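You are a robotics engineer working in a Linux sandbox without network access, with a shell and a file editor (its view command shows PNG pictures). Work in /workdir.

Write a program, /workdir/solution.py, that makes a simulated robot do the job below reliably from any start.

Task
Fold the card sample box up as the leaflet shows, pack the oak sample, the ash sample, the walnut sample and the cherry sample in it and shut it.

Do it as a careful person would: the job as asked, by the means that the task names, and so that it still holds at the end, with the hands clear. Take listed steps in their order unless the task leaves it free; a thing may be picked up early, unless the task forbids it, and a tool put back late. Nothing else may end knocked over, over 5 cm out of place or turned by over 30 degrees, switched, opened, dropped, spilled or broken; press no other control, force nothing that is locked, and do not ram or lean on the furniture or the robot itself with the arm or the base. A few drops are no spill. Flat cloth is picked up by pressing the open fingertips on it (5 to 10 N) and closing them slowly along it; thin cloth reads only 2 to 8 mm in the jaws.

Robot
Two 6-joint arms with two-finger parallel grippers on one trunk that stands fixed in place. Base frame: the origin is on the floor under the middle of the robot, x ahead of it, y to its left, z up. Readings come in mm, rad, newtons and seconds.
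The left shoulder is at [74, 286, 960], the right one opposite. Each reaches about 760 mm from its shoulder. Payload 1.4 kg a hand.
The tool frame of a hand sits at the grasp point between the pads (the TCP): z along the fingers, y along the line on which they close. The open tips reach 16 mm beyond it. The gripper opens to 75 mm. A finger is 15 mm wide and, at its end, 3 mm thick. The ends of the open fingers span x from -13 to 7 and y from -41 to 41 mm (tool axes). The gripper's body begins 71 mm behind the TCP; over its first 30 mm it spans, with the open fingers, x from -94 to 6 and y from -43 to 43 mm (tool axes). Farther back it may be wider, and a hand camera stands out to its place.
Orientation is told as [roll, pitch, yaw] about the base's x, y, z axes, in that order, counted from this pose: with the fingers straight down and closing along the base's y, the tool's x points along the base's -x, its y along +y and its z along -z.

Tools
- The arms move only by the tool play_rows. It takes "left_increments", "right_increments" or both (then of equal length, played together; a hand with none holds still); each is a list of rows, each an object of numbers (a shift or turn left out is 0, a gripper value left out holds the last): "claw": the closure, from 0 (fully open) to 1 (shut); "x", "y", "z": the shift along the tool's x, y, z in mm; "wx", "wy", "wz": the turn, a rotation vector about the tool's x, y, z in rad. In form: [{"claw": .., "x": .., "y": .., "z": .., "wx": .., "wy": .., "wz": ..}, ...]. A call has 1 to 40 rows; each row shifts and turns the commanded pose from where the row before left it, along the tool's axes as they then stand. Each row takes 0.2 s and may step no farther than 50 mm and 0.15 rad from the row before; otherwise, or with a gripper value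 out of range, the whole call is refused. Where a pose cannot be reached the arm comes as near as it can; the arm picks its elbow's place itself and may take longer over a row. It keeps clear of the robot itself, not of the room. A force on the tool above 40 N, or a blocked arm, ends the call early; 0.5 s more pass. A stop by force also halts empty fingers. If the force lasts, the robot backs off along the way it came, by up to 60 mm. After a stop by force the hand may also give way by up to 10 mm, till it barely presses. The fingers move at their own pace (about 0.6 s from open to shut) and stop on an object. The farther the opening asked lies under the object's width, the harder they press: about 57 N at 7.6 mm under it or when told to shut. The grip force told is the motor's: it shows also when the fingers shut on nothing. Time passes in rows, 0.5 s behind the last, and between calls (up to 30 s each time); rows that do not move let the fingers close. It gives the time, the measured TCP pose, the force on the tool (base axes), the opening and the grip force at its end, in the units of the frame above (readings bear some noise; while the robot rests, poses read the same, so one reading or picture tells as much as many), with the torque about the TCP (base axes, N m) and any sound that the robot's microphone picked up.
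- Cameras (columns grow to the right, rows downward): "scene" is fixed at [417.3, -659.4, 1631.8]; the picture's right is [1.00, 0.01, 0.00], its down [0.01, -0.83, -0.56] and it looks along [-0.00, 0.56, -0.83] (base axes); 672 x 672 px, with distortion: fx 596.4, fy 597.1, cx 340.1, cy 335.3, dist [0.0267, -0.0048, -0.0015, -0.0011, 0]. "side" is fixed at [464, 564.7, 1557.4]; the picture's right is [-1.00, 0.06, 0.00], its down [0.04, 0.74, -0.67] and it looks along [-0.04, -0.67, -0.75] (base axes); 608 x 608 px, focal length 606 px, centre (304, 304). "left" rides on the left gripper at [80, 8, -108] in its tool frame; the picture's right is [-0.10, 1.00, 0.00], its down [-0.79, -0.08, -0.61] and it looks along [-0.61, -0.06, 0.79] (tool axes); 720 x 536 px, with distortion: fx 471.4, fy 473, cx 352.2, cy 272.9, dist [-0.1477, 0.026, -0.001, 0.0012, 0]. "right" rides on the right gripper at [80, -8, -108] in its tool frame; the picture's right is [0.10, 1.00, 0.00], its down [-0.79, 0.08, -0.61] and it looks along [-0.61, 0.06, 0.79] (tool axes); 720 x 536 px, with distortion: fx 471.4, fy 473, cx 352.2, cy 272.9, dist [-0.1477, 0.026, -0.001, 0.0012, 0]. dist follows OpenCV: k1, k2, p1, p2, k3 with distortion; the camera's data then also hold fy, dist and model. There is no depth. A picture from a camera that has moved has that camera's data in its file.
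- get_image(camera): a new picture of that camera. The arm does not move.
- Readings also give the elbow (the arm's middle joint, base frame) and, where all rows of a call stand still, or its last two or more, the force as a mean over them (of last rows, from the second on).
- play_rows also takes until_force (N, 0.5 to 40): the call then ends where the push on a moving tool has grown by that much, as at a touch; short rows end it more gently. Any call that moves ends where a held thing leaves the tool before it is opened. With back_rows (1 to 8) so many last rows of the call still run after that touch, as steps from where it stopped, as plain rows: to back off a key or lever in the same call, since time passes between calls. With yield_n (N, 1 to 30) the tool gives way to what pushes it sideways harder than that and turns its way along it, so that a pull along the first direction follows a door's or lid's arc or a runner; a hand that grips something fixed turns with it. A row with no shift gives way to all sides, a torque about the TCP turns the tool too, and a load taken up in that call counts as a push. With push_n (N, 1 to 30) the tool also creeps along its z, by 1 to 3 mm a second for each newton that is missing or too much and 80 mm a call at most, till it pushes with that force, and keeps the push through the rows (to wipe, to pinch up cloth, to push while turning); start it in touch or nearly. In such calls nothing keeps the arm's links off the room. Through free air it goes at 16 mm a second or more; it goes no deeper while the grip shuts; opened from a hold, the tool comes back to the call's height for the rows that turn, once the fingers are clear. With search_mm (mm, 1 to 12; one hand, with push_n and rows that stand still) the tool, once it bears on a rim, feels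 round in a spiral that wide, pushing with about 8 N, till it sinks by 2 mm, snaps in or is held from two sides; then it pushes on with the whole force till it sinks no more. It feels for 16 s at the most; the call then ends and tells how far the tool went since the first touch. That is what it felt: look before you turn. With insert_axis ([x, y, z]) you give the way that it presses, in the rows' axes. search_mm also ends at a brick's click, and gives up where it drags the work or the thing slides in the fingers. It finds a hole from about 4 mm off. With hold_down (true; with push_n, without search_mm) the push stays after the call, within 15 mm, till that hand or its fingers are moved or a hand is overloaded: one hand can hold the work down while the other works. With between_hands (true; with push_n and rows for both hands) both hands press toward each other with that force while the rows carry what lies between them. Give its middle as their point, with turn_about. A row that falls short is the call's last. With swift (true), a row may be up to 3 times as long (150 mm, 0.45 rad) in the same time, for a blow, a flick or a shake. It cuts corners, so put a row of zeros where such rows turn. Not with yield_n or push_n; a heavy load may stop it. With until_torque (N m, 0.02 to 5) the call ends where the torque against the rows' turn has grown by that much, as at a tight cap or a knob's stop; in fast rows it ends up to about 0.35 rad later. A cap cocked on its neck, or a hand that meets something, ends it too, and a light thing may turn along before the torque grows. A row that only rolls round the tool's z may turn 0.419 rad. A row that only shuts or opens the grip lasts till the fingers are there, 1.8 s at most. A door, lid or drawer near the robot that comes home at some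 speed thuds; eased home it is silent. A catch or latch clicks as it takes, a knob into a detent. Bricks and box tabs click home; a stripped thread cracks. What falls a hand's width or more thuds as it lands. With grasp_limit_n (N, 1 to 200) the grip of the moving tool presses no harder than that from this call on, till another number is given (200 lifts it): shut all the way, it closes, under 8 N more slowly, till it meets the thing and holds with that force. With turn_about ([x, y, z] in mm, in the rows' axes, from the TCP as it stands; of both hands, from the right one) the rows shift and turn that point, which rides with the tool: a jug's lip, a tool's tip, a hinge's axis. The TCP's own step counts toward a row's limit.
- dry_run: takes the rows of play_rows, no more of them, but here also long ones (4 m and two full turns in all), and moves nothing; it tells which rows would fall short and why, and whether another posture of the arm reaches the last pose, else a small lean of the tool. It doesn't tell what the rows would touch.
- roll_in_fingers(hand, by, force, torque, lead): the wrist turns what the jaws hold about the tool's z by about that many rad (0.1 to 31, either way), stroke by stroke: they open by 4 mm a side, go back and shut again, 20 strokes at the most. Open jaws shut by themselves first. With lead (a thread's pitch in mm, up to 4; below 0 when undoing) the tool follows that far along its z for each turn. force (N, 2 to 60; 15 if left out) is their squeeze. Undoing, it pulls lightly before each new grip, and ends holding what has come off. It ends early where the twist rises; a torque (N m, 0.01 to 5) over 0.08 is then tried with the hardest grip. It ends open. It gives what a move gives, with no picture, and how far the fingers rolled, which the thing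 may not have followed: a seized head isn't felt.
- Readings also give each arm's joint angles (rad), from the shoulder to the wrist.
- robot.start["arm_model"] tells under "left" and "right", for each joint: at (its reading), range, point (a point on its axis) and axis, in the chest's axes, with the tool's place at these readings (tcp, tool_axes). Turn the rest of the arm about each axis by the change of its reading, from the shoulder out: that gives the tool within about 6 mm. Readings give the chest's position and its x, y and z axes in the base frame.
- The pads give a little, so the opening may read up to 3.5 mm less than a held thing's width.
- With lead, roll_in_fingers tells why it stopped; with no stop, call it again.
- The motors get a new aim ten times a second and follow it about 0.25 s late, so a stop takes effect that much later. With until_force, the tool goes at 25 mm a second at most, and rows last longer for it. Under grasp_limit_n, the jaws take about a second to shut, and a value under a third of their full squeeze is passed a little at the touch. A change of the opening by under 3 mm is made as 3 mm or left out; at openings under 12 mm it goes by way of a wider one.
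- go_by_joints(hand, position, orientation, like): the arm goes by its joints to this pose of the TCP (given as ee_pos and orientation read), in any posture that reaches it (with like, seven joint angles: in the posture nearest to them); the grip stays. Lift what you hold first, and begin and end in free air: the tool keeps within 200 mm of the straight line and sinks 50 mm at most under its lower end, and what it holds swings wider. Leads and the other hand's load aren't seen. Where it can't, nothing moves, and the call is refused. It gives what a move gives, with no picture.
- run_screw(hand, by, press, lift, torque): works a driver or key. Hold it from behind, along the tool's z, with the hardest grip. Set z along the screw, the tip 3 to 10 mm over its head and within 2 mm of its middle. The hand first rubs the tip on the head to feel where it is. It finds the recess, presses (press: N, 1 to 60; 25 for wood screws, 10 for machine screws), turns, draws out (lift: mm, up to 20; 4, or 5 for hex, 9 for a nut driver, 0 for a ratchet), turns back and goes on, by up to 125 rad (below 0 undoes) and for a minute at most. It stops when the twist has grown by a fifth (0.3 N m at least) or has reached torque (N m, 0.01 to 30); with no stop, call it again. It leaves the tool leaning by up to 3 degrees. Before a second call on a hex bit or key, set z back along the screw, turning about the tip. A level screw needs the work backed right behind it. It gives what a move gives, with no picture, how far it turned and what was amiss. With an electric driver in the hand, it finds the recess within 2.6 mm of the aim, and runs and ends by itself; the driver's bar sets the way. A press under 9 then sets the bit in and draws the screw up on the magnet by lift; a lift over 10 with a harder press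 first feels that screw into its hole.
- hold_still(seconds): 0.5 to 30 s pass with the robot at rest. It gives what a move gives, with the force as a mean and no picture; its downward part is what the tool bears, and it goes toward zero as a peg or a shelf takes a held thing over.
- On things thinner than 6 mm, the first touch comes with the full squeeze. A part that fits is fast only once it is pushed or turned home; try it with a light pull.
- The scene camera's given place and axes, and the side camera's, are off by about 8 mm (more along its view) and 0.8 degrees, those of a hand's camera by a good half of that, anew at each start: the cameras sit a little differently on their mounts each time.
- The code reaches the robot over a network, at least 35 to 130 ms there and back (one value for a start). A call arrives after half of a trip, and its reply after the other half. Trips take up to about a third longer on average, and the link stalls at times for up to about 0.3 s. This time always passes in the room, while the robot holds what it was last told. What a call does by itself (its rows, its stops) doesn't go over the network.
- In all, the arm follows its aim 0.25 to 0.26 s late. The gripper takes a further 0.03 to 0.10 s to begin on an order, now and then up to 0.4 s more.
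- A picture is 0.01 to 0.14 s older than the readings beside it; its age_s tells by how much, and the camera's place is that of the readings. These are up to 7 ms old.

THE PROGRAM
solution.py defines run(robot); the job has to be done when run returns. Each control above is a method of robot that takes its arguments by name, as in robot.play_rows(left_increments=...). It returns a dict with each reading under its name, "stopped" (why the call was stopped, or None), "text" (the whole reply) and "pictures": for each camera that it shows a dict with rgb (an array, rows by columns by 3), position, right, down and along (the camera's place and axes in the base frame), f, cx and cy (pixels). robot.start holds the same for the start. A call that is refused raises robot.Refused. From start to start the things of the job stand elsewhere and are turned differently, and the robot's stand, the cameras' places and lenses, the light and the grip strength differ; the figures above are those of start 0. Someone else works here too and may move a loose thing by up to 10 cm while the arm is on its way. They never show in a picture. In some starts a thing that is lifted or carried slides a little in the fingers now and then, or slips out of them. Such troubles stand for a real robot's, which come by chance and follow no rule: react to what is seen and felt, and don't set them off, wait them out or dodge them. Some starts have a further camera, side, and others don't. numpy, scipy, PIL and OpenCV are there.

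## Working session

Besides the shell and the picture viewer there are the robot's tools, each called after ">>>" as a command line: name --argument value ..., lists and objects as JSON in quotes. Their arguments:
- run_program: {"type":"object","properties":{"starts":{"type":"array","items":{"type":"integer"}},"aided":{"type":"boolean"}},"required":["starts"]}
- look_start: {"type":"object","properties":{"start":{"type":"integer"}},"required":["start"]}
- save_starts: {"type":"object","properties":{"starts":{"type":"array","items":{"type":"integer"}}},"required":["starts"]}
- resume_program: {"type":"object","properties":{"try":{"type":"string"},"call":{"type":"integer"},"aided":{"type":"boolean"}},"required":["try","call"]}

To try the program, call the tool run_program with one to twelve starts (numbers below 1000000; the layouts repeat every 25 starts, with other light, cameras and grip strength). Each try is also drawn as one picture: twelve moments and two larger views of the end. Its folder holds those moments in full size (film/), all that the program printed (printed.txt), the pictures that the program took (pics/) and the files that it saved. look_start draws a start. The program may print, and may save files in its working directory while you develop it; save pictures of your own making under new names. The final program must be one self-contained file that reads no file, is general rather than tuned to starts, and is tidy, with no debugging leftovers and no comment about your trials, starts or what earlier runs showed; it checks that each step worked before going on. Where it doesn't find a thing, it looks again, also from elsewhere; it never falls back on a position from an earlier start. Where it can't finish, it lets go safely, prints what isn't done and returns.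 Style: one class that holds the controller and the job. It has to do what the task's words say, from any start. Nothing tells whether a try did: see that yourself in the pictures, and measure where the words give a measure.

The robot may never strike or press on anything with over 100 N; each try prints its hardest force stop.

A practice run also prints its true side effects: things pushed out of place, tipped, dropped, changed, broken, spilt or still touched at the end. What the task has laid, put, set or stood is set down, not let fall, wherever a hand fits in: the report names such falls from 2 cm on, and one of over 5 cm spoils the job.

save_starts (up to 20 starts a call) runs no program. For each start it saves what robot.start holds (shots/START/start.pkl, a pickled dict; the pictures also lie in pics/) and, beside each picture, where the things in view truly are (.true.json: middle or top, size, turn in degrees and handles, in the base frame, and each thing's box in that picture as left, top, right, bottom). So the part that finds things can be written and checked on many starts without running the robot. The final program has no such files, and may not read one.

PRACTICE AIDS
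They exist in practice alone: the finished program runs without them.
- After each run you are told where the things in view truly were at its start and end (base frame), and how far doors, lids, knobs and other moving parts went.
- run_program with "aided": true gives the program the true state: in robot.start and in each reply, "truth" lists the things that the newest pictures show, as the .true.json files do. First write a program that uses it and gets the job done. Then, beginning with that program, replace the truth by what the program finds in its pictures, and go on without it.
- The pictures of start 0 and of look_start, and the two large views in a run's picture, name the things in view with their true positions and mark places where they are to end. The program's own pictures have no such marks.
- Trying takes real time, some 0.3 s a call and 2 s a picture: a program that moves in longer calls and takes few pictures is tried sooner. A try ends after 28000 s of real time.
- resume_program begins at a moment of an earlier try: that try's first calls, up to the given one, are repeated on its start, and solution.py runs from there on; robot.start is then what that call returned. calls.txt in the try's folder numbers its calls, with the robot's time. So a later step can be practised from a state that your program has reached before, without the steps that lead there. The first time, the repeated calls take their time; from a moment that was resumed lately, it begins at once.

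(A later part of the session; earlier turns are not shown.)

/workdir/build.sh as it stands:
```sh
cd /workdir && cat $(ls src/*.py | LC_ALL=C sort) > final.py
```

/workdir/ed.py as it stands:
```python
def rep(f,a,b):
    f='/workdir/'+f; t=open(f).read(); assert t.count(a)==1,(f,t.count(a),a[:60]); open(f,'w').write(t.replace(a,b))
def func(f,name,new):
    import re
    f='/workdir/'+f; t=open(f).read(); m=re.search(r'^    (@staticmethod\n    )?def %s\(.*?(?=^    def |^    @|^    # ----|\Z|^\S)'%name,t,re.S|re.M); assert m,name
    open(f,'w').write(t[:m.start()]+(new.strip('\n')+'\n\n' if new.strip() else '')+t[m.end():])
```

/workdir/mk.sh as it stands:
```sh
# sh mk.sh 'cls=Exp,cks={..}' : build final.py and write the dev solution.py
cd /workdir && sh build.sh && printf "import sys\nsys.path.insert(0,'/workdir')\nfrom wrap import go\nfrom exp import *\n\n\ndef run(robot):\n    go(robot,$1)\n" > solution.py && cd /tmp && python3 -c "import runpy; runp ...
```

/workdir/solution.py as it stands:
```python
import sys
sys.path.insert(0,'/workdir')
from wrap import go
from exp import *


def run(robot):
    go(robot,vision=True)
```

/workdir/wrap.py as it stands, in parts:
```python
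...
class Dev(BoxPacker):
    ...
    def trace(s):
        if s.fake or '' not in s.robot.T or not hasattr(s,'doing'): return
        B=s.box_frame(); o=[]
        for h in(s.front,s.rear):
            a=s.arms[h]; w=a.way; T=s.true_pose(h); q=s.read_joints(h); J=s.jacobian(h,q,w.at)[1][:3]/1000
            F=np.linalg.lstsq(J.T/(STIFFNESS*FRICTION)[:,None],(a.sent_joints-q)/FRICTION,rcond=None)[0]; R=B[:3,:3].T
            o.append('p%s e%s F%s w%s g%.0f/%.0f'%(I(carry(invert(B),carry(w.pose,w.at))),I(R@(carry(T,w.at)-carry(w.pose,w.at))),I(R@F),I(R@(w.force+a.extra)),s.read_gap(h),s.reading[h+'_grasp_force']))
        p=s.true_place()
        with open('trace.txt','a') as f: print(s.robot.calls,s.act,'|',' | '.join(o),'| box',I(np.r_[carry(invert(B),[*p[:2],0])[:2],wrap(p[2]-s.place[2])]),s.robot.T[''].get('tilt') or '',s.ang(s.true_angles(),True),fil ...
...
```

```bash
cd /workdir; python3 - <<'EOF'
from ed import *
rep('wrap.py',"or not hasattr(s,'doing'): return","or not all(hasattr(a,'way') for a in s.arms.values()): return")
EOF
sh mk.sh 'vision=True,stop="folding the far side"'
```

```text
ok
```

>>> run_program --starts '[0]' --aided true

```text
start 0: the program ran to its end; ended at 509 s after 292 calls; force stops 0; side effects: none; picture: runs/063_start0/film.png
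truly, at the start (base frame, mm): card sample box middle [395.0, -117.0, 741.0], turned -24.0 degrees; oak sample middle [530.0, -312.0, 748.0], turned 42.0 degrees; card sample box inside top [396.0, -116.0, 743.0], turned -24.0 degrees; ash sample middle [514.0, -468.0, 748.0], turned -172.0 degrees; walnut sample middle [365.0, 234.0, 748.0], turned -86.0 degrees; cherry sample middle [460.0, 254.0, 748.0], turned -89.0 degrees; card sample box left back ear middle [329.0, 21.0, 741.0], turned to 0.0 degrees (shut 90.0, open 0.0); card sample box left lid wing middle [379.0, 108.0, 741.0], turned to 0.0 degrees (shut 90.0, open 0.0); card sample box left side middle [289.0, -71.0, 741.0], turned to 0.0 degrees (shut 90.0, open 0.0); card sample box back wall middle [435.0, -25.0, 741.0], turned to -0.0 degrees (shut 90.0, open 0.0); card sample box lid middle [474.0, 62.0, 741.0], turned to 0.0 degrees (shut 90.0, open 0.0); card sample box left front ear middle [248.0, -165.0, 741.0], turned to -0.0 degrees (shut 90.0, open 0.0); card sample box lid flap middle [510.0, 146.0, 741.0], turned to 0.0 degrees (shut 90.0, open 0.0); card sample box front wall middle [354.0, -210.0, 741.0], turned to -0.0 degrees (shut 90.0, open 0.0); card sample box inner wall middle [332.0, -259.0, 741.0], turned to 0.0 degrees (shut 90.0, open 0.0); card sample box right back ear middle [541.0, -72.0, 741.0], turned to 0.0 degrees (shut 90.0, open 0.0)
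truly, at the end (base frame, mm): card sample box middle [423.0, -111.0, 742.0], turned 1.0 degrees; oak sample middle [419.0, -388.0, 748.0], turned -14.0 degrees; card sample box inside top [423.0, -109.0, 743.0], turned 1.0 degrees; ash sample middle [514.0, -468.0, 748.0], turned -172.0 degrees; walnut sample middle [332.0, 344.0, 748.0], turned -81.0 degrees; cherry sample middle [421.0, 392.0, 748.0], turned -77.0 degrees; card sample box lid flap middle [416.0, 177.0, 741.0], turned to 0.0 degrees (shut 90.0, open 0.0); card sample box inner wall middle [427.0, -266.0, 742.0], turned to 0.1 degrees (shut 90.0, open 0.0); card sample box wall top middle [426.0, -239.0, 742.0], turned to -0.1 degrees (shut 90.0, open 0.0); card sample box front wall middle [425.0, -211.0, 742.0], turned to 0.0 degrees (shut 90.0, open 0.0); card sample box lid middle [418.0, 86.0, 741.0], turned to 0.0 degrees (shut 90.0, open 0.0); card sample box left lid wing middle [313.0, 86.0, 742.0], turned to 0.0 degrees (shut 90.0, open 0.0); card sample box left front ear middle [310.0, -216.0, 747.0], turned to 0.0 degrees (shut 90.0, open 0.0); card sample box right front ear middle [540.0, -210.0, 747.0], turned to 0.0 degrees (shut 90.0, open 0.0); card sample box right lid wing middle [524.0, 91.0, 742.0], turned to 0.0 degrees (shut 90.0, open 0.0); card sample box back wall middle [421.0, -10.0, 742.0], turned to -0.0 degrees (shut 90.0, open 0.0)
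truly, parts that move: card sample box left back ear turns from 90 (shut) to 0 (open) degrees: 0 at the start, 0 to 0 on the way, 0 at the end; card sample box left lid wing turns from 90 (shut) to 0 (open) degrees: 0 at the start, 0 to 0 on the way, 0 at the end; card sample box left side turns from 90 (shut) to 0 (open) degrees: 0 at the start, 0 to 42.5 on the way, 12.4 at the end; card sample box back wall turns from 90 (shut) to 0 (open) degrees: -0 at the start, -0 to -0 on the way, -0 at the end; card sample box lid turns from 90 (shut) to 0 (open) degrees: 0 at the start, 0 to 0 on the way, 0 at the end; card sample box left front ear turns from 90 (shut) to 0 (open) degrees: -0 at the start, -0 to -0 on the way, 0 at the end; card sample box lid flap turns from 90 (shut) to 0 (open) degrees: 0 at the start, 0 to 0 on the way, 0 at the end; card sample box front wall turns from 90 (shut) to 0 (open) degrees: -0 at the start, -0 to 0.1 on the way, 0 at the end
creasing the far side
```

```bash
cd /workdir; cut -c1-190 runs/063_start0/log.txt
```

```text
calib place err [-0.5 -1.2  0.2] | l n4 res [0.9 0.9 0.1] cam [-2.5 -3.8 -0.4] | r n6 res [0.2 0.5 0.3] cam [-0.8  4.6  1.6]
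edge 259 home [418,-115,93] samples err ['[0,2,1]', '[1,1,0]', '[0,2,0]', '[1,1,1]']
  S 52 oak 0.85 err [1,2,1] moved [1,0] True
  S 54 oak 0.76 err [0,2,1] moved [-1,0] True
  S 78 cherry 0.86 err [1,0,0] moved [0,-1] True
  S 80 cherry 0.77 err [1,0,0] moved [0,0] True
  S 101 walnut 0.87 err [2,0,1] moved [1,-1] True
  S 103 walnut 0.78 err [2,0,0] moved [0,0] True
155 slide> [7,2,-5]  | 
180 slide> [4,4,-1]  | 
calib place err [-0.7 -0.9  0.2] | l n13 res [0.7 0.6 0.3] cam [-2.  -3.3  0. ] | r n15 res [0.4 0.3 0.3] cam [-1.   4.6  1.7]
252 pinch> [3,4,-1] ns=12 | 
267 pinch> [4,4,-1]  | 
   STOP 282 stopped in row 4 (right hand): the held thing left the tool; the commanded pose is now the measured one [] clock: 491.7/left_ee_pos: [388.3, 173.7, 932.4]/left_orientation: [0.04
292 pinch> [4,4,-1] fs=12 | 
stop
calls 292 real 522 s cpu 40 s
```

```bash
cd /workdir; sh mk.sh 'vision=True'
```

```text
ok
```

>>> run_program --starts '[23,8,1,19,4,7]' --aided true

```text
start 23: the program ran to its end; ended at 2235 s after 1342 calls; force stops 0; side effects: none; picture: runs/064_start23/film.png
truly, at the start (base frame, mm): card sample box middle [461.0, -178.0, 741.0], turned -40.0 degrees; oak sample middle [621.0, -424.0, 748.0], turned 17.0 degrees; card sample box inside top [462.0, -177.0, 743.0], turned -40.0 degrees; ash sample middle [421.0, -472.0, 748.0], turned -24.0 degrees; walnut sample middle [353.0, 194.0, 748.0], turned -75.0 degrees; cherry sample middle [493.0, 341.0, 748.0], turned 152.0 degrees; card sample box left back ear middle [437.0, -27.0, 741.0], turned to 0.0 degrees (shut 90.0, open 0.0); card sample box left side middle [372.0, -103.0, 741.0], turned to 0.0 degrees (shut 90.0, open 0.0); card sample box left lid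 wing middle [508.0, 42.0, 741.0], turned to 0.0 degrees (shut 90.0, open 0.0); card sample box left front ear middle [306.0, -182.0, 741.0], turned to -0.0 degrees (shut 90.0, open 0.0); card sample box inner wall middle [361.0, -297.0, 741.0], turned to 0.0 degrees (shut 90.0, open 0.0); card sample box back wall middle [526.0, -101.0, 741.0], turned to -0.0 degrees (shut 90.0, open 0.0); card sample box wall top middle [378.0, -276.0, 741.0], turned to -0.0 degrees (shut 90.0, open 0.0); card sample box lid middle [587.0, -28.0, 741.0], turned to 0.0 degrees (shut 90.0, open 0.0); card sample box front wall middle [396.0, -255.0, 741.0], turned to -0.0 degrees (shut 90.0, open 0.0); card sample box right front ear middle [483.0, -331.0, 741.0], turned to -0.0 degrees (shut 90.0, open 0.0)
truly, at the end (base frame, mm): card sample box middle [429.0, -95.0, 741.0], turned 6.0 degrees; oak sample middle [469.0, -121.0, 751.0], turned 97.0 degrees; card sample box inside top [429.0, -93.0, 743.0], turned 6.0 degrees; ash sample middle [393.0, -128.0, 751.0], turned 96.0 degrees; walnut sample middle [390.0, -67.0, 751.0], turned -85.0 degrees; cherry sample middle [466.0, -63.0, 751.0], turned 94.0 degrees; card sample box wall top middle [436.0, -168.0, 790.0], turned to 87.0 degrees (shut 90.0, open 0.0); card sample box front wall middle [436.0, -171.0, 766.0], turned to 89.4 degrees (shut 90.0, open 0.0); card sample box inner wall middle [436.0, -164.0, 766.0], turned to 92.2 degrees (shut 90.0, open 0.0); card sample box lid flap middle [435.0, -159.0, 763.0], turned to 84.6 degrees (shut 90.0, open 0.0); card sample box right front ear middle [498.0, -162.0, 766.0], turned to 89.6 degrees (shut 90.0, open 0.0); card sample box lid middle [428.0, -88.0, 786.0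], turned to 95.1 degrees (shut 90.0, open 0.0); card sample box back wall middle [421.0, -17.0, 766.0], turned to 87.6 degrees (shut 90.0, open 0.0); card sample box left side middle [338.0, -103.0, 766.0], turned to 89.7 degrees (shut 90.0, open 0.0); card sample box right back ear middle [486.0, -15.0, 766.0], turned to 89.5 degrees (shut 90.0, open 0.0); card sample box left lid wing middle [344.0, -98.0, 768.0], turned to 96.8 degrees (shut 90.0, open 0.0)
truly, parts that move: card sample box left back ear turns from 90 (shut) to 0 (open) degrees: 0 at the start, -27.8 to 163.2 on the way, 89.6 at the end; card sample box left side turns from 90 (shut) to 0 (open) degrees: 0 at the start, 0 to 146.5 on the way, 89.7 at the end; card sample box left lid wing turns from 90 (shut) to 0 (open) degrees: 0 at the start, 0 to 172 on the way, 96.8 at the end; card sample box left front ear turns from 90 (shut) to 0 (open) degrees: -0 at the start, -27.8 to 167.2 on the way, 89.6 at the end; card sample box inner wall turns from 90 (shut) to 0 (open) degrees: 0 at the start, 0 to 128.5 on the way, 92.2 at the end; card sample box back wall turns from 90 (shut) to 0 (open) degrees: -0 at the start, -0.1 to 90.5 on the way, 87.6 at the end; card sample box wall top turns from 90 (shut) to 0 (open) degrees: -0 at the start, -0.5 to 87.9 on the way, 87 at the end; card sample box lid turns from 90 (shut) to 0 (open) degrees: 0 at the start, -0.1 to 95.1 on the way, 95.1 at the end
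shutting the box

start 8: the program ran to its end; ended at 2076 s after 1289 calls; force stops 1, the hardest at 40 N; side effects: none; picture: runs/064_start8/film.png
truly, at the start (base frame, mm): card sample box middle [514.0, 74.0, 741.0], turned 151.0 degrees; oak sample middle [516.0, -287.0, 748.0], turned -34.0 degrees; card sample box inside top [513.0, 72.0, 743.0], turned 151.0 degrees; ash sample middle [433.0, -335.0, 748.0], turned -87.0 degrees; walnut sample middle [417.0, 335.0, 748.0], turned -153.0 degrees; cherry sample middle [633.0, 371.0, 748.0], turned 82.0 degrees; card sample box right side middle [413.0, 129.0, 741.0], turned to 0.0 degrees (shut 90.0, open 0.0); card sample box right front ear middle [462.0, 219.0, 741.0], turned to -0.0 degrees (shut 90.0, open 0.0); card sample box right back ear middle [365.0, 41.0, 741.0], turned to 0.0 degrees (shut 90.0, open 0.0); card sample box front wall middle [562.0, 162.0, 741.0], turned to -0.0 degrees (shut 90.0, open 0.0); card sample box wall top middle [576.0, 186.0, 741.0], turned to -0.0 degrees (shut 90.0, open 0.0); card sample box inner wall middle [588.0, 210.0, 741.0], turned to 0.0 degrees (shut 90.0, open 0.0); card sample box back wall middle [466.0, -15.0, 741.0], turned to -0.0 degrees (shut 90.0, open 0.0); card sample box right lid wing middle [326.0, -51.0, 741.0], turned to 0.0 degrees (shut 90.0, open 0.0); card sample box lid middle [420.0, -98.0, 741.0], turned to 0.0 degrees (shut 90.0, open 0.0); card sample box lid flap middle [376.0, -178.0, 741.0], turned to 0.0 degrees (shut 90.0, open 0.0)
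truly, at the end (base frame, mm): card sample box middle [427.0, 99.0, 741.0], turned 175.0 degrees; oak sample middle [463.0, 71.0, 751.0], turned -95.0 degrees; card sample box inside top [427.0, 98.0, 743.0], turned 175.0 degrees; ash sample middle [388.0, 73.0, 751.0], turned -94.0 degrees; walnut sample middle [390.0, 131.0, 751.0], turned 84.0 degrees; cherry sample middle [469.0, 128.0, 751.0], turned 85.0 degrees; card sample box wall top middle [433.0, 173.0, 790.0], turned to 88.5 degrees (shut 90.0, open 0.0); card sample box front wall middle [434.0, 176.0, 766.0], turned to 89.4 degrees (shut 90.0, open 0.0); card sample box inner wall middle [433.0, 169.0, 766.0], turned to 90.7 degrees (shut 90.0, open 0.0); card sample box lid middle [427.0, 92.0, 786.0], turned to 95.0 degrees (shut 90.0, open 0.0); card sample box back wall middle [421.0, 22.0, 766.0], turned to 87.6 degrees (shut 90.0, open 0.0); card sample box right side middle [336.0, 107.0, 766.0], turned to 89.7 degrees (shut 90.0, open 0.0); card sample box right lid wing middle [341.0, 102.0, 768.0], turned to 94.2 degrees (shut 90.0, open 0.0); card sample box left back ear middle [485.0, 21.0, 766.0], turned to 89.6 degrees (shut 90.0, open 0.0); card sample box left lid wing middle [512.0, 87.0, 768.0], turned to 93.3 degrees (shut 90.0, open 0.0); card sample box left side middle [518.0, 92.0, 766.0], turned to 89.7 degrees (shut 90.0, open 0.0)
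truly, parts that move: card sample box right side turns from 90 (shut) to 0 (open) degrees: 0 at the start, 0 to 149.7 on the way, 89.7 at the end; card sample box right front ear turns from 90 (shut) to 0 (open) degrees: -0 at the start, -38.1 to 159.6 on the way, 89.6 at the end; card sample box right back ear turns from 90 (shut) to 0 (open) degrees: 0 at the start, -38.1 to 160.6 on the way, 89.4 at the end; card sample box front wall turns from 90 (shut) to 0 (open) degrees: -0 at the start, -0.1 to 90.6 on the way, 89.4 at the end; card sample box wall top turns from 90 (shut) to 0 (open) degrees: -0 at the start, -0.5 to 89 on the way, 88.5 at the end; card sample box inner wall turns from 90 (shut) to 0 (open) degrees: 0 at the start, 0 to 128.8 on the way, 90.7 at the end; card sample box back wall turns from 90 (shut) to 0 (open) degrees: -0 at the start, -0.1 to 90.5 on the way, 87.6 at the end; card sample box right lid wing turns from 90 (shut) to 0 (open) degrees: 0 at the start, 0 to 168.1 on the way, 94.2 at the end
shutting the box

start 1: the program ran to its end; ended at 1969 s after 1195 calls; force stops 0; side effects: none; picture: runs/064_start1/film.png
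truly, at the start (base frame, mm): card sample box middle [467.0, 1.0, 741.0], turned -1.0 degrees; oak sample middle [578.0, -382.0, 748.0], turned 118.0 degrees; card sample box inside top [467.0, 3.0, 743.0], turned -1.0 degrees; ash sample middle [425.0, -283.0, 748.0], turned -22.0 degrees; walnut sample middle [309.0, 160.0, 748.0], turned -68.0 degrees; cherry sample middle [510.0, 429.0, 748.0], turned 1.0 degrees; card sample box left back ear middle [352.0, 102.0, 741.0], turned to 0.0 degrees (shut 90.0, open 0.0); card sample box left side middle [351.0, 2.0, 741.0], turned to 0.0 degrees (shut 90.0, open 0.0); card sample box left lid wing middle [363.0, 201.0, 741.0], turned to 0.0 degrees (shut 90.0, open 0.0); card sample box back wall middle [467.0, 102.0, 741.0], turned to -0.0 degrees (shut 90.0, open 0.0); card sample box left front ear middle [350.0, -101.0, 741.0], turned to -0.0 degrees (shut 90.0, open 0.0); card sample box lid middle [468.0, 197.0, 741.0], turned to 0.0 degrees (shut 90.0, open 0.0); card sample box wall top middle [465.0, -127.0, 741.0], turned to -0.0 degrees (shut 90.0, open 0.0); card sample box inner wall middle [465.0, -154.0, 741.0], turned to 0.0 degrees (shut 90.0, open 0.0); card sample box front wall middle [466.0, -100.0, 741.0], turned to -0.0 degrees (shut 90.0, open 0.0); card sample box lid flap middle [469.0, 288.0, 741.0], turned to 0.0 degrees (shut 90.0, open 0.0)
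truly, at the end (base frame, mm): card sample box middle [423.0, -106.0, 741.0], turned 4.0 degrees; oak sample middle [457.0, -129.0, 751.0], turned 95.0 degrees; card sample box inside top [423.0, -104.0, 743.0], turned 4.0 degrees; ash sample middle [386.0, -131.0, 751.0], turned 95.0 degrees; walnut sample middle [384.0, -72.0, 751.0], turned 94.0 degrees; cherry sample middle [458.0, -72.0, 751.0], turned -87.0 degrees; card sample box wall top middle [429.0, -179.0, 790.0], turned to 89.9 degrees (shut 90.0, open 0.0); card sample box front wall middle [429.0, -182.0, 766.0], turned to 89.4 degrees (shut 90.0, open 0.0); card sample box inner wall middle [428.0, -175.0, 766.0], turned to 89.2 degrees (shut 90.0, open 0.0); card sample box left front ear middle [366.0, -184.0, 766.0], turned to 89.6 degrees (shut 90.0, open 0.0); card sample box lid flap middle [428.0, -171.0, 763.0], turned to 84.6 degrees (shut 90.0, open 0.0); card sample box right front ear middle [491.0, -174.0, 766.0], turned to 89.6 degrees (shut 90.0, open 0.0); card sample box lid middle [422.0, -99.0, 786.0], turned to 95.1 degrees (shut 90.0, open 0.0); card sample box left side middle [332.0, -113.0, 766.0], turned to 89.7 degrees (shut 90.0, open 0.0); card sample box left lid wing middle [337.0, -108.0, 768.0], turned to 93.1 degrees (shut 90.0, open 0.0); card sample box back wall middle [417.0, -28.0, 766.0], turned to 87.6 degrees (shut 90.0, open 0.0)
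truly, parts that move: card sample box left back ear turns from 90 (shut) to 0 (open) degrees: 0 at the start, -31.4 to 157.5 on the way, 89.5 at the end; card sample box left side turns from 90 (shut) to 0 (open) degrees: 0 at the start, 0 to 147.9 on the way, 89.7 at the end; card sample box left lid wing turns from 90 (shut) to 0 (open) degrees: 0 at the start, 0 to 166.1 on the way, 93.1 at the end; card sample box back wall turns from 90 (shut) to 0 (open) degrees: -0 at the start, -0.1 to 90.5 on the way, 87.6 at the end; card sample box left front ear turns from 90 (shut) to 0 (open) degrees: -0 at the start, -31.5 to 160.5 on the way, 89.6 at the end; card sample box lid turns from 90 (shut) to 0 (open) degrees: 0 at the start, -0.2 to 95.1 on the way, 95.1 at the end; card sample box wall top turns from 90 (shut) to 0 (open) degrees: -0 at the start, -0.5 to 90.7 on the way, 89.9 at the end; card sample box inner wall turns from 90 (shut) to 0 (open) degrees: 0 at the start, 0 to 128.7 on the way, 89.2 at the end
shutting the box

start 19: the program ran to its end; ended at 2011 s after 1222 calls; force stops 0; side effects: none; picture: runs/064_start19/film.png
truly, at the start (base frame, mm): card sample box middle [355.0, -59.0, 741.0], turned -26.0 degrees; oak sample middle [487.0, -287.0, 748.0], turned -78.0 degrees; card sample box inside top [355.0, -57.0, 743.0], turned -26.0 degrees; ash sample middle [403.0, -425.0, 748.0], turned 176.0 degrees; walnut sample middle [336.0, 339.0, 748.0], turned -70.0 degrees; cherry sample middle [584.0, 232.0, 748.0], turned 18.0 degrees; card sample box right front ear middle [412.0, -202.0, 741.0], turned to -0.0 degrees (shut 90.0, open 0.0); card sample box left back ear middle [296.0, 82.0, 741.0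], turned to 0.0 degrees (shut 90.0, open 0.0); card sample box left lid wing middle [349.0, 166.0, 741.0], turned to 0.0 degrees (shut 90.0, open 0.0); card sample box front wall middle [310.0, -149.0, 741.0], turned to -0.0 degrees (shut 90.0, open 0.0); card sample box wall top middle [298.0, -174.0, 741.0], turned to -0.0 degrees (shut 90.0, open 0.0); card sample box inner wall middle [286.0, -198.0, 741.0], turned to 0.0 degrees (shut 90.0, open 0.0); card sample box right side middle [458.0, -110.0, 741.0], turned to 0.0 degrees (shut 90.0, open 0.0); card sample box back wall middle [400.0, 31.0, 741.0], turned to -0.0 degrees (shut 90.0, open 0.0); card sample box lid middle [442.0, 117.0, 741.0], turned to 0.0 degrees (shut 90.0, open 0.0); card sample box left side middle [251.0, -7.0, 741.0], turned to 0.0 degrees (shut 90.0, open 0.0)
truly, at the end (base frame, mm): card sample box middle [384.0, -98.0, 741.0], turned 1.0 degrees; oak sample middle [423.0, -128.0, 751.0], turned -86.0 degrees; card sample box inside top [384.0, -96.0, 743.0], turned 1.0 degrees; ash sample middle [345.0, -125.0, 751.0], turned -88.0 degrees; walnut sample middle [344.0, -66.0, 751.0], turned -91.0 degrees; cherry sample middle [421.0, -67.0, 751.0], turned 90.0 degrees; card sample box wall top middle [385.0, -171.0, 790.0], turned to 88.2 degrees (shut 90.0, open 0.0); card sample box front wall middle [385.0, -175.0, 766.0], turned to 89.4 degrees (shut 90.0, open 0.0); card sample box inner wall middle [385.0, -168.0, 766.0], turned to 91.0 degrees (shut 90.0, open 0.0); card sample box lid flap middle [385.0, -163.0, 764.0], turned to 84.8 degrees (shut 90.0, open 0.0); card sample box left front ear middle [322.0, -172.0, 766.0], turned to 89.6 degrees (shut 90.0, open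 0.0); card sample box right front ear middle [447.0, -171.0, 766.0], turned to 89.6 degrees (shut 90.0, open 0.0); card sample box lid middle [384.0, -91.0, 786.0], turned to 94.9 degrees (shut 90.0, open 0.0); card sample box back wall middle [383.0, -20.0, 766.0], turned to 87.5 degrees (shut 90.0, open 0.0); card sample box left back ear middle [319.0, -25.0, 766.0], turned to 89.4 degrees (shut 90.0, open 0.0); card sample box left side middle [292.0, -99.0, 766.0], turned to 89.7 degrees (shut 90.0, open 0.0)
truly, parts that move: card sample box right front ear turns from 90 (shut) to 0 (open) degrees: -0 at the start, -16.1 to 161.8 on the way, 89.6 at the end; card sample box left back ear turns from 90 (shut) to 0 (open) degrees: 0 at the start, -42.8 to 162.6 on the way, 89.4 at the end; card sample box left lid wing turns from 90 (shut) to 0 (open) degrees: 0 at the start, 0 to 167.6 on the way, 95.4 at the end; card sample box front wall turns from 90 (shut) to 0 (open) degrees: -0 at the start, -0.1 to 98.2 on the way, 89.4 at the end; card sample box wall top turns from 90 (shut) to 0 (open) degrees: -0 at the start, -0.5 to 89.3 on the way, 88.2 at the end; card sample box inner wall turns from 90 (shut) to 0 (open) degrees: 0 at the start, 0 to 125.9 on the way, 91 at the end; card sample box right side turns from 90 (shut) to 0 (open) degrees: 0 at the start, 0 to 142.6 on the way, 89.7 at the end; card sample box back wall turns from 90 (shut) to 0 (open) degrees: -0 at the start, -0.1 to 90.5 on the way, 87.5 at the end
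shutting the box

start 4: the program ran to its end; ended at 1993 s after 1214 calls; force stops 0; side effects: none; picture: runs/064_start4/film.png
truly, at the start (base frame, mm): card sample box middle [487.0, 102.0, 741.0], turned 168.0 degrees; oak sample middle [598.0, -271.0, 748.0], turned 45.0 degrees; card sample box inside top [486.0, 100.0, 743.0], turned 168.0 degrees; ash sample middle [300.0, -210.0, 748.0], turned 28.0 degrees; walnut sample middle [392.0, 334.0, 748.0], turned 158.0 degrees; cherry sample middle [515.0, 566.0, 748.0], turned -171.0 degrees; card sample box right lid wing middle [342.0, -71.0, 741.0], turned to 0.0 degrees (shut 90.0, open 0.0); card sample box right back ear middle [353.0, 28.0, 741.0], turned to 0.0 degrees (shut 90.0, open 0.0); card sample box right front ear middle [395.0, 226.0, 741.0], turned to -0.0 degrees (shut 90.0, open 0.0); card sample box right side middle [373.0, 126.0, 741.0], turned to 0.0 degrees (shut 90.0, open 0.0); card sample box lid middle [445.0, -90.0, 741.0], turned to 0.0 degrees (shut 90.0, open 0.0); card sample box back wall middle [465.0, 3.0, 741.0], turned to -0.0 degrees (shut 90.0, open 0.0); card sample box lid flap middle [426.0, -179.0, 741.0], turned to 0.0 degrees (shut 90.0, open 0.0); card sample box wall top middle [514.0, 227.0, 741.0], turned to -0.0 degrees (shut 90.0, open 0.0); card sample box front wall middle [508.0, 200.0, 741.0], turned to -0.0 degrees (shut 90.0, open 0.0); card sample box inner wall middle [519.0, 253.0, 741.0], turned to 0.0 degrees (shut 90.0, open 0.0)
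truly, at the end (base frame, mm): card sample box middle [428.0, 107.0, 741.0], turned 172.0 degrees; oak sample middle [461.0, 73.0, 751.0], turned 82.0 degrees; card sample box inside top [427.0, 106.0, 743.0], turned 172.0 degrees; ash sample middle [385.0, 80.0, 751.0], turned 83.0 degrees; walnut sample middle [396.0, 138.0, 751.0], turned -99.0 degrees; cherry sample middle [469.0, 130.0, 751.0], turned 81.0 degrees; card sample box wall top middle [438.0, 180.0, 790.0], turned to 87.7 degrees (shut 90.0, open 0.0); card sample box front wall middle [438.0, 183.0, 766.0], turned to 89.4 degrees (shut 90.0, open 0.0); card sample box inner wall middle [437.0, 176.0, 766.0], turned to 91.4 degrees (shut 90.0, open 0.0); card sample box lid flap middle [437.0, 172.0, 763.0], turned to 84.7 degrees (shut 90.0, open 0.0); card sample box lid middle [427.0, 100.0, 786.0], turned to 95.0 degrees (shut 90.0, open 0.0); card sample box right side middle [337.0, 120.0, 766.0], turned to 89.7 degrees (shut 90.0, open 0.0); card sample box right lid wing middle [343.0, 114.0, 768.0], turned to 96.4 degrees (shut 90.0, open 0.0); card sample box back wall middle [417.0, 30.0, 766.0], turned to 87.6 degrees (shut 90.0, open 0.0); card sample box left lid wing middle [511.0, 91.0, 768.0], turned to 95.3 degrees (shut 90.0, open 0.0); card sample box left side middle [518.0, 94.0, 766.0], turned to 89.7 degrees (shut 90.0, open 0.0)
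truly, parts that move: card sample box right lid wing turns from 90 (shut) to 0 (open) degrees: 0 at the start, 0 to 168.7 on the way, 96.4 at the end; card sample box right back ear turns from 90 (shut) to 0 (open) degrees: 0 at the start, -49.3 to 161.6 on the way, 89.4 at the end; card sample box right front ear turns from 90 (shut) to 0 (open) degrees: -0 at the start, -49.4 to 160.6 on the way, 89.6 at the end; card sample box right side turns from 90 (shut) to 0 (open) degrees: 0 at the start, 0 to 152.9 on the way, 89.7 at the end; card sample box lid turns from 90 (shut) to 0 (open) degrees: 0 at the start, -0.2 to 95.1 on the way, 95 at the end; card sample box back wall turns from 90 (shut) to 0 (open) degrees: -0 at the start, -0.2 to 90.5 on the way, 87.6 at the end; card sample box lid flap turns from 90 (shut) to 0 (open) degrees: 0 at the start, 0 to 114.2 on the way, 84.7 at the end; card sample box wall top turns from 90 (shut) to 0 (open) degrees: -0 at the start, -0.5 to 89.8 on the way, 87.7 at the end
shutting the box

start 7: the program ran to its end; ended at 1745 s after 1091 calls; force stops 0; side effects: none; picture: runs/064_start7/film.png
truly, at the start (base frame, mm): card sample box middle [411.0, -67.0, 741.0], turned 21.0 degrees; oak sample middle [446.0, -445.0, 748.0], turned 107.0 degrees; card sample box inside top [411.0, -66.0, 743.0], turned 21.0 degrees; ash sample middle [512.0, -525.0, 748.0], turned 65.0 degrees; walnut sample middle [336.0, 342.0, 748.0], turned -62.0 degrees; cherry sample middle [497.0, 273.0, 748.0], turned -97.0 degrees; card sample box left front ear middle [340.0, -204.0, 741.0], turned to -0.0 degrees (shut 90.0, open 0.0); card sample box lid middle [341.0, 116.0, 741.0], turned to 0.0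 degrees (shut 90.0, open 0.0); card sample box back wall middle [375.0, 27.0, 741.0], turned to -0.0 degrees (shut 90.0, open 0.0); card sample box left lid wing middle [241.0, 81.0, 741.0], turned to 0.0 degrees (shut 90.0, open 0.0); card sample box left back ear middle [267.0, -15.0, 741.0], turned to 0.0 degrees (shut 90.0, open 0.0); card sample box left side middle [303.0, -109.0, 741.0], turned to 0.0 degrees (shut 90.0, open 0.0); card sample box lid flap middle [308.0, 201.0, 741.0], turned to 0.0 degrees (shut 90.0, open 0.0); card sample box right lid wing middle [438.0, 157.0, 741.0], turned to 0.0 degrees (shut 90.0, open 0.0); card sample box wall top middle [457.0, -187.0, 741.0], turned to -0.0 degrees (shut 90.0, open 0.0); card sample box front wall middle [447.0, -161.0, 741.0], turned to -0.0 degrees (shut 90.0, open 0.0)
truly, at the end (base frame, mm): card sample box middle [399.0, -104.0, 741.0], turned 4.0 degrees; oak sample middle [442.0, -130.0, 751.0], turned 95.0 degrees; card sample box inside top [399.0, -103.0, 743.0], turned 4.0 degrees; ash sample middle [366.0, -134.0, 751.0], turned 95.0 degrees; walnut sample middle [359.0, -74.0, 751.0], turned -87.0 degrees; cherry sample middle [435.0, -71.0, 751.0], turned -87.0 degrees; card sample box wall top middle [404.0, -178.0, 790.0], turned to 88.8 degrees (shut 90.0, open 0.0); card sample box front wall middle [404.0, -181.0, 766.0], turned to 89.4 degrees (shut 90.0, open 0.0); card sample box left front ear middle [342.0, -182.0, 766.0], turned to 89.6 degrees (shut 90.0, open 0.0); card sample box inner wall middle [404.0, -174.0, 766.0], turned to 90.3 degrees (shut 90.0, open 0.0); card sample box lid flap middle [403.0, -169.0, 763.0], turned to 84.7 degrees (shut 90.0, open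 0.0); card sample box right front ear middle [466.0, -174.0, 766.0], turned to 89.6 degrees (shut 90.0, open 0.0); card sample box lid middle [399.0, -97.0, 786.0], turned to 95.0 degrees (shut 90.0, open 0.0); card sample box left side middle [308.0, -110.0, 766.0], turned to 89.7 degrees (shut 90.0, open 0.0); card sample box left lid wing middle [313.0, -105.0, 768.0], turned to 93.9 degrees (shut 90.0, open 0.0); card sample box back wall middle [394.0, -27.0, 766.0], turned to 87.6 degrees (shut 90.0, open 0.0)
truly, parts that move: card sample box left front ear turns from 90 (shut) to 0 (open) degrees: -0 at the start, -32.8 to 164.2 on the way, 89.6 at the end; card sample box lid turns from 90 (shut) to 0 (open) degrees: 0 at the start, -0.2 to 95.1 on the way, 95 at the end; card sample box back wall turns from 90 (shut) to 0 (open) degrees: -0 at the start, -0.1 to 90.5 on the way, 87.6 at the end; card sample box left lid wing turns from 90 (shut) to 0 (open) degrees: 0 at the start, 0 to 169.4 on the way, 93.9 at the end; card sample box left back ear turns from 90 (shut) to 0 (open) degrees: 0 at the start, -32.8 to 157.6 on the way, 89.4 at the end; card sample box left side turns from 90 (shut) to 0 (open) degrees: 0 at the start, 0 to 148.3 on the way, 89.7 at the end; card sample box lid flap turns from 90 (shut) to 0 (open) degrees: 0 at the start, 0 to 113.9 on the way, 84.7 at the end; card sample box right lid wing turns from 90 (shut) to 0 (open) degrees: 0 at the start, 0 to 171.7 on the way, 93.7 at the end
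shutting the box
```

```bash
cd /workdir; cp -r src src_064; cp final.py final_064.py; cat > an.sh <<'EOF'
# sh an.sh RUN : anomalies and retry counts
for d in runs/$1_start*; do echo "== ${d#runs/} $(grep -oE '^[0-9]+ [a-z_]+>' $d/log.txt | cut -d' ' -f2 | sort | uniq -c | awk '{printf "%s%s ",$2,$1}')"
grep -E "Stopped|Not fin|JUMP|SHARE|ERR|\| +[a-zA-Z]+[-+]|False|thud|Trace|Error|^edge" $d/log.txt | cut -c1-${W:-150}; done
EOF
sh an.sh 064
```

```text
== 064_start1 break_back>1 fold_ear>4 fold_flap>1 fold_side>2 fold_wing>2 lock_front>1 pinch>11 raise_back>1 raise_front>1 right_side>2 shut>1 slide>3 transfer>4 
edge 261 home [420,-115,93] samples err ['[-2,0,0]', '[-1,1,0]', '[0,-2,0]', '[-1,0,0]']
378 fold_side> [1,1,0] fs=82 ffe=-4 fbe=-5 | fbe+10
421 fold_side> [3,0,2] ns=83 nfe=-13 nbe=-13 | fbe+9
711 raise_front> [3,2,2] fw=48 iw=63 ffe=88 | wt+8 iw-8
764 lock_front> [3,2,2] fw=89 wt=91 iw=88 fs=89 ns=89 nfe=90 | wt-27 iw+7 nfe-8
1012 raise_back> [4,9,2] bw=37 fbe=85 | fbe-5
1043 transfer> [4,9,2]  | fbe-5
1071 transfer> [4,9,2]  | fbe-5
1103 transfer> [4,9,2]  | fbe-7
1128 transfer> [4,9,2] nbe=85 | fbe-7
1195 shut> [4,9,2] bw=88 lid=95 flap=85 fbe=89 nbe=90 | flap-15 fbe-9 Nw-10
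== 064_start19 break_back>1 fold_ear>4 fold_flap>1 fold_side>2 fold_wing>3 lock_front>1 pinch>9 raise_back>1 raise_front>2 right_side>4 shut>1 slide>1 transfer>4 
edge 211 home [390,-115,93] samples err ['[0,-1,0]', '[2,-1,1]', '[-2,-1,0]', '[1,-3,0]']
610 raise_front> [-1,7,-1] fw=39 | wt+6 iw-7
757 lock_front> [-2,8,-1] fw=89 wt=88 iw=91 fs=89 ffe=90 ns=89 | wt-20 iw+9 ffe-6
1041 raise_back> [-5,18,-3] bw=37 fbe=84 | fbe-5
1069 transfer> [-5,18,-3]  | fbe-6
1098 transfer> [-5,18,-3]  | fbe-6
1127 transfer> [-5,18,-3]  | fbe-6
1155 transfer> [-5,18,-3]  | fbe-5
1222 shut> [-5,17,-2] bw=88 lid=95 flap=85 fbe=89 | flap-20 fbe-10 Fw-11
== 064_start23 break_back>1 fold_ear>7 fold_flap>1 fold_side>2 fold_wing>2 lock_front>1 pinch>9 raise_back>1 raise_front>1 right_side>2 shut>1 slide>2 transfer>5 
edge 313 home [429,-115,93] samples err ['[0,-2,0]', '[0,13,0]', '[-1,-2,1]', '[-3,9,0]']
801 raise_front> [1,5,0] fw=49 iw=62 nfe=89 | wt+7 iw-7
872 lock_front> [-3,9,0] fw=89 wt=88 iw=92 fs=89 ffe=90 ns=89 | wt-19 iw-13 ffe-5
892 pinch> [-3,9,0] Nw=18 | nbe-5
905 pinch> [-4,9,0]  | fbe-5 nbe-5
925 pinch> [-3,9,0] Fw=15 | fbe-5 nbe-5
944 pinch> [-3,12,0] flap=16 | fbe-5 nbe-5
1024 fold_wing> [2,16,3] Nw=98 | fbe-5
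1056 fold_flap> [2,16,3] flap=61 | fbe-6 nbe-6
1090 break_back> [3,17,2] bw=18 flap=53 | fbe-6 nbe-6
1128 raise_back> [3,17,2] bw=38 fbe=85 | SHARE 0.70 fbe-7 nbe-7
1157 transfer> [3,17,2]  | fbe-7 nbe-6
1191 transfer> [3,17,2]  | SHARE 0.72 fbe-7 nbe-6
1220 transfer> [3,17,2]  | SHARE 0.71 fbe-7 nbe-6
1250 transfer> [3,17,2]  | fbe-7 nbe-6
1276 transfer> [3,17,2]  | fbe-7 nbe-7
1342 shut> [1,18,2] bw=88 lid=95 flap=85 fbe=90 | SHARE 0.72 flap-17 fbe-13 Fw-18 nbe-9
== 064_start4 break_back>1 fold_ear>4 fold_flap>1 fold_side>3 fold_wing>3 lock_front>1 pinch>8 raise_back>1 raise_front>1 right_side>2 shut>1 slide>2 transfer>4 
edge 259 home [418,115,-93] samples err ['[-1,-1,0]', '[1,2,1]', '[-2,0,0]', '[0,0,1]']
247 pinch> [7,1,-1] fs=4 | fbe-36
268 pinch> [7,1,-1] fs=18 | fbe-42
681 raise_front> [10,0,-5] fw=48 iw=63 | wt+19 iw-18
738 lock_front> [11,0,-5] fw=89 wt=89 iw=90 fs=89 | wt-12 iw+5 ffe-6
944 fold_flap> [10,-4,-5] flap=61 | fbe-6
981 break_back> [9,-5,-5] bw=19 flap=54 | SHARE 0.69 flap-6 fbe-5
1018 raise_back> [9,-5,-5] bw=38 fbe=85 | SHARE 0.68 fbe-9 Nw+12
   JUMP cherry sample [515,566,748] [471,582,748] call 1023 hover
  S 1030 cherry 0.33 err [-3,-5,81] moved [-57,12] False
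1061 transfer> [9,-5,-5]  | SHARE 0.63 fbe-10 Nw+11
1091 transfer> [9,-5,-5]  | SHARE 0.65 fbe-9 Nw+12
1119 transfer> [9,-5,-5]  | SHARE 0.63 fbe-9 Nw+14
1148 transfer> [9,-5,-5]  | SHARE 0.63 fbe-9 Nw+8
1214 shut> [9,-8,-5] bw=88 lid=95 flap=85 fbe=89 nbe=89 | SHARE 0.72 lid+6 flap-18 fbe-15 nbe-7 Nw+9
== 064_start7 break_back>1 fold_ear>5 fold_flap>1 fold_side>2 fold_wing>2 lock_front>1 pinch>7 raise_back>1 raise_front>2 right_side>2 shut>1 slide>1 transfer>4 
edge 211 home [390,-115,93] samples err ['[0,1,0]', '[0,1,0]', '[2,1,1]', '[-1,5,1]']
657 lock_front> [8,3,0] fw=89 wt=89 iw=90 fs=89 ffe=90 ns=89 | wt-28 ffe-6 nfe-6
993 transfer> [9,9,1]  | ERR [ 1.8  2.  -0.1] 
1091 shut> [9,10,1] bw=88 lid=95 flap=85 nbe=89 | flap-16
== 064_start8 break_back>1 fold_ear>5 fold_flap>1 fold_side>2 fold_wing>2 lock_front>1 pinch>9 raise_back>1 raise_front>1 right_side>2 shut>1 slide>2 transfer>6 
edge 311 home [427,115,-93] samples err ['[-3,0,-1]', '[6,0,0]', '[-6,0,-1]', '[3,1,-1]']
Stopped while creasing the far side: stopped in row 4 (left hand): the force on the tool passed its limit at 40 N (the readings are from after the sto
651 raise_front> [6,-4,-1] fw=48 iw=63 | wt+5 iw-6
722 lock_front> [-2,-6,-1] fw=89 wt=89 iw=90 fs=89 ffe=90 ns=89 nfe=90 | wt-27 ffe-6 nfe-9
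783 pinch> [0,-8,-1] Fw=20 | fbe-5
843 fold_wing> [2,-12,-2] Fw=94 | fbe-5
885 fold_wing> [1,-13,-2] Nw=95 | fbe-5
918 fold_flap> [1,-13,-2] flap=62 | ERR [0.6 3.2 0.4] fbe-6
952 break_back> [1,-14,-2] bw=19 flap=52 fbe=87 | SHARE 0.67 fbe-6
992 raise_back> [1,-14,-2] bw=38 fbe=90 | SHARE 0.68 fbe-6
  S 997 cherry 0.76 err [11,-3,1] moved [8,-5] False
1023 transfer> [1,-14,-2]  | SHARE 0.68 fbe-6 Nw+7
1056 transfer> [1,-14,-2]  | SHARE 0.63 fbe-6 Nw+6
   JUMP walnut sample [418,393,748] [470,414,748] call 1060 hover
   JUMP walnut sample [470,414,748] [496,425,748] call 1061 hover
  S 1061 walnut 0.65 err [-7,0,-1] moved [70,31] False
1084 transfer> [1,-14,-2]  | SHARE 0.62 fbe-6 Nw+8
1112 transfer> [1,-14,-2]  | SHARE 0.70 fbe-6 Nw+8
  S 1123 ash 0.36 err [-29,-2,177] moved [-27,0] False
  S 1133 ash 0.34 err [-29,1,177] moved [-27,0] False
  S 1143 ash 0.35 err [-29,1,177] moved [-27,0] False
  S 1153 ash 0.37 err [-29,1,177] moved [-27,0] False
  S 1163 ash 0.43 err [-31,-2,177] moved [-30,-3] False
1189 transfer> [1,-14,-2]  | SHARE 0.67 fbe-6 Nw+9
1225 transfer> [1,-14,-2]  | SHARE 0.65 fbe-6 Nw+10
1289 shut> [0,-14,-1] bw=88 lid=95 flap=85 | flap-18 fbe-9 Fw-13 nbe-7 Nw+11
```

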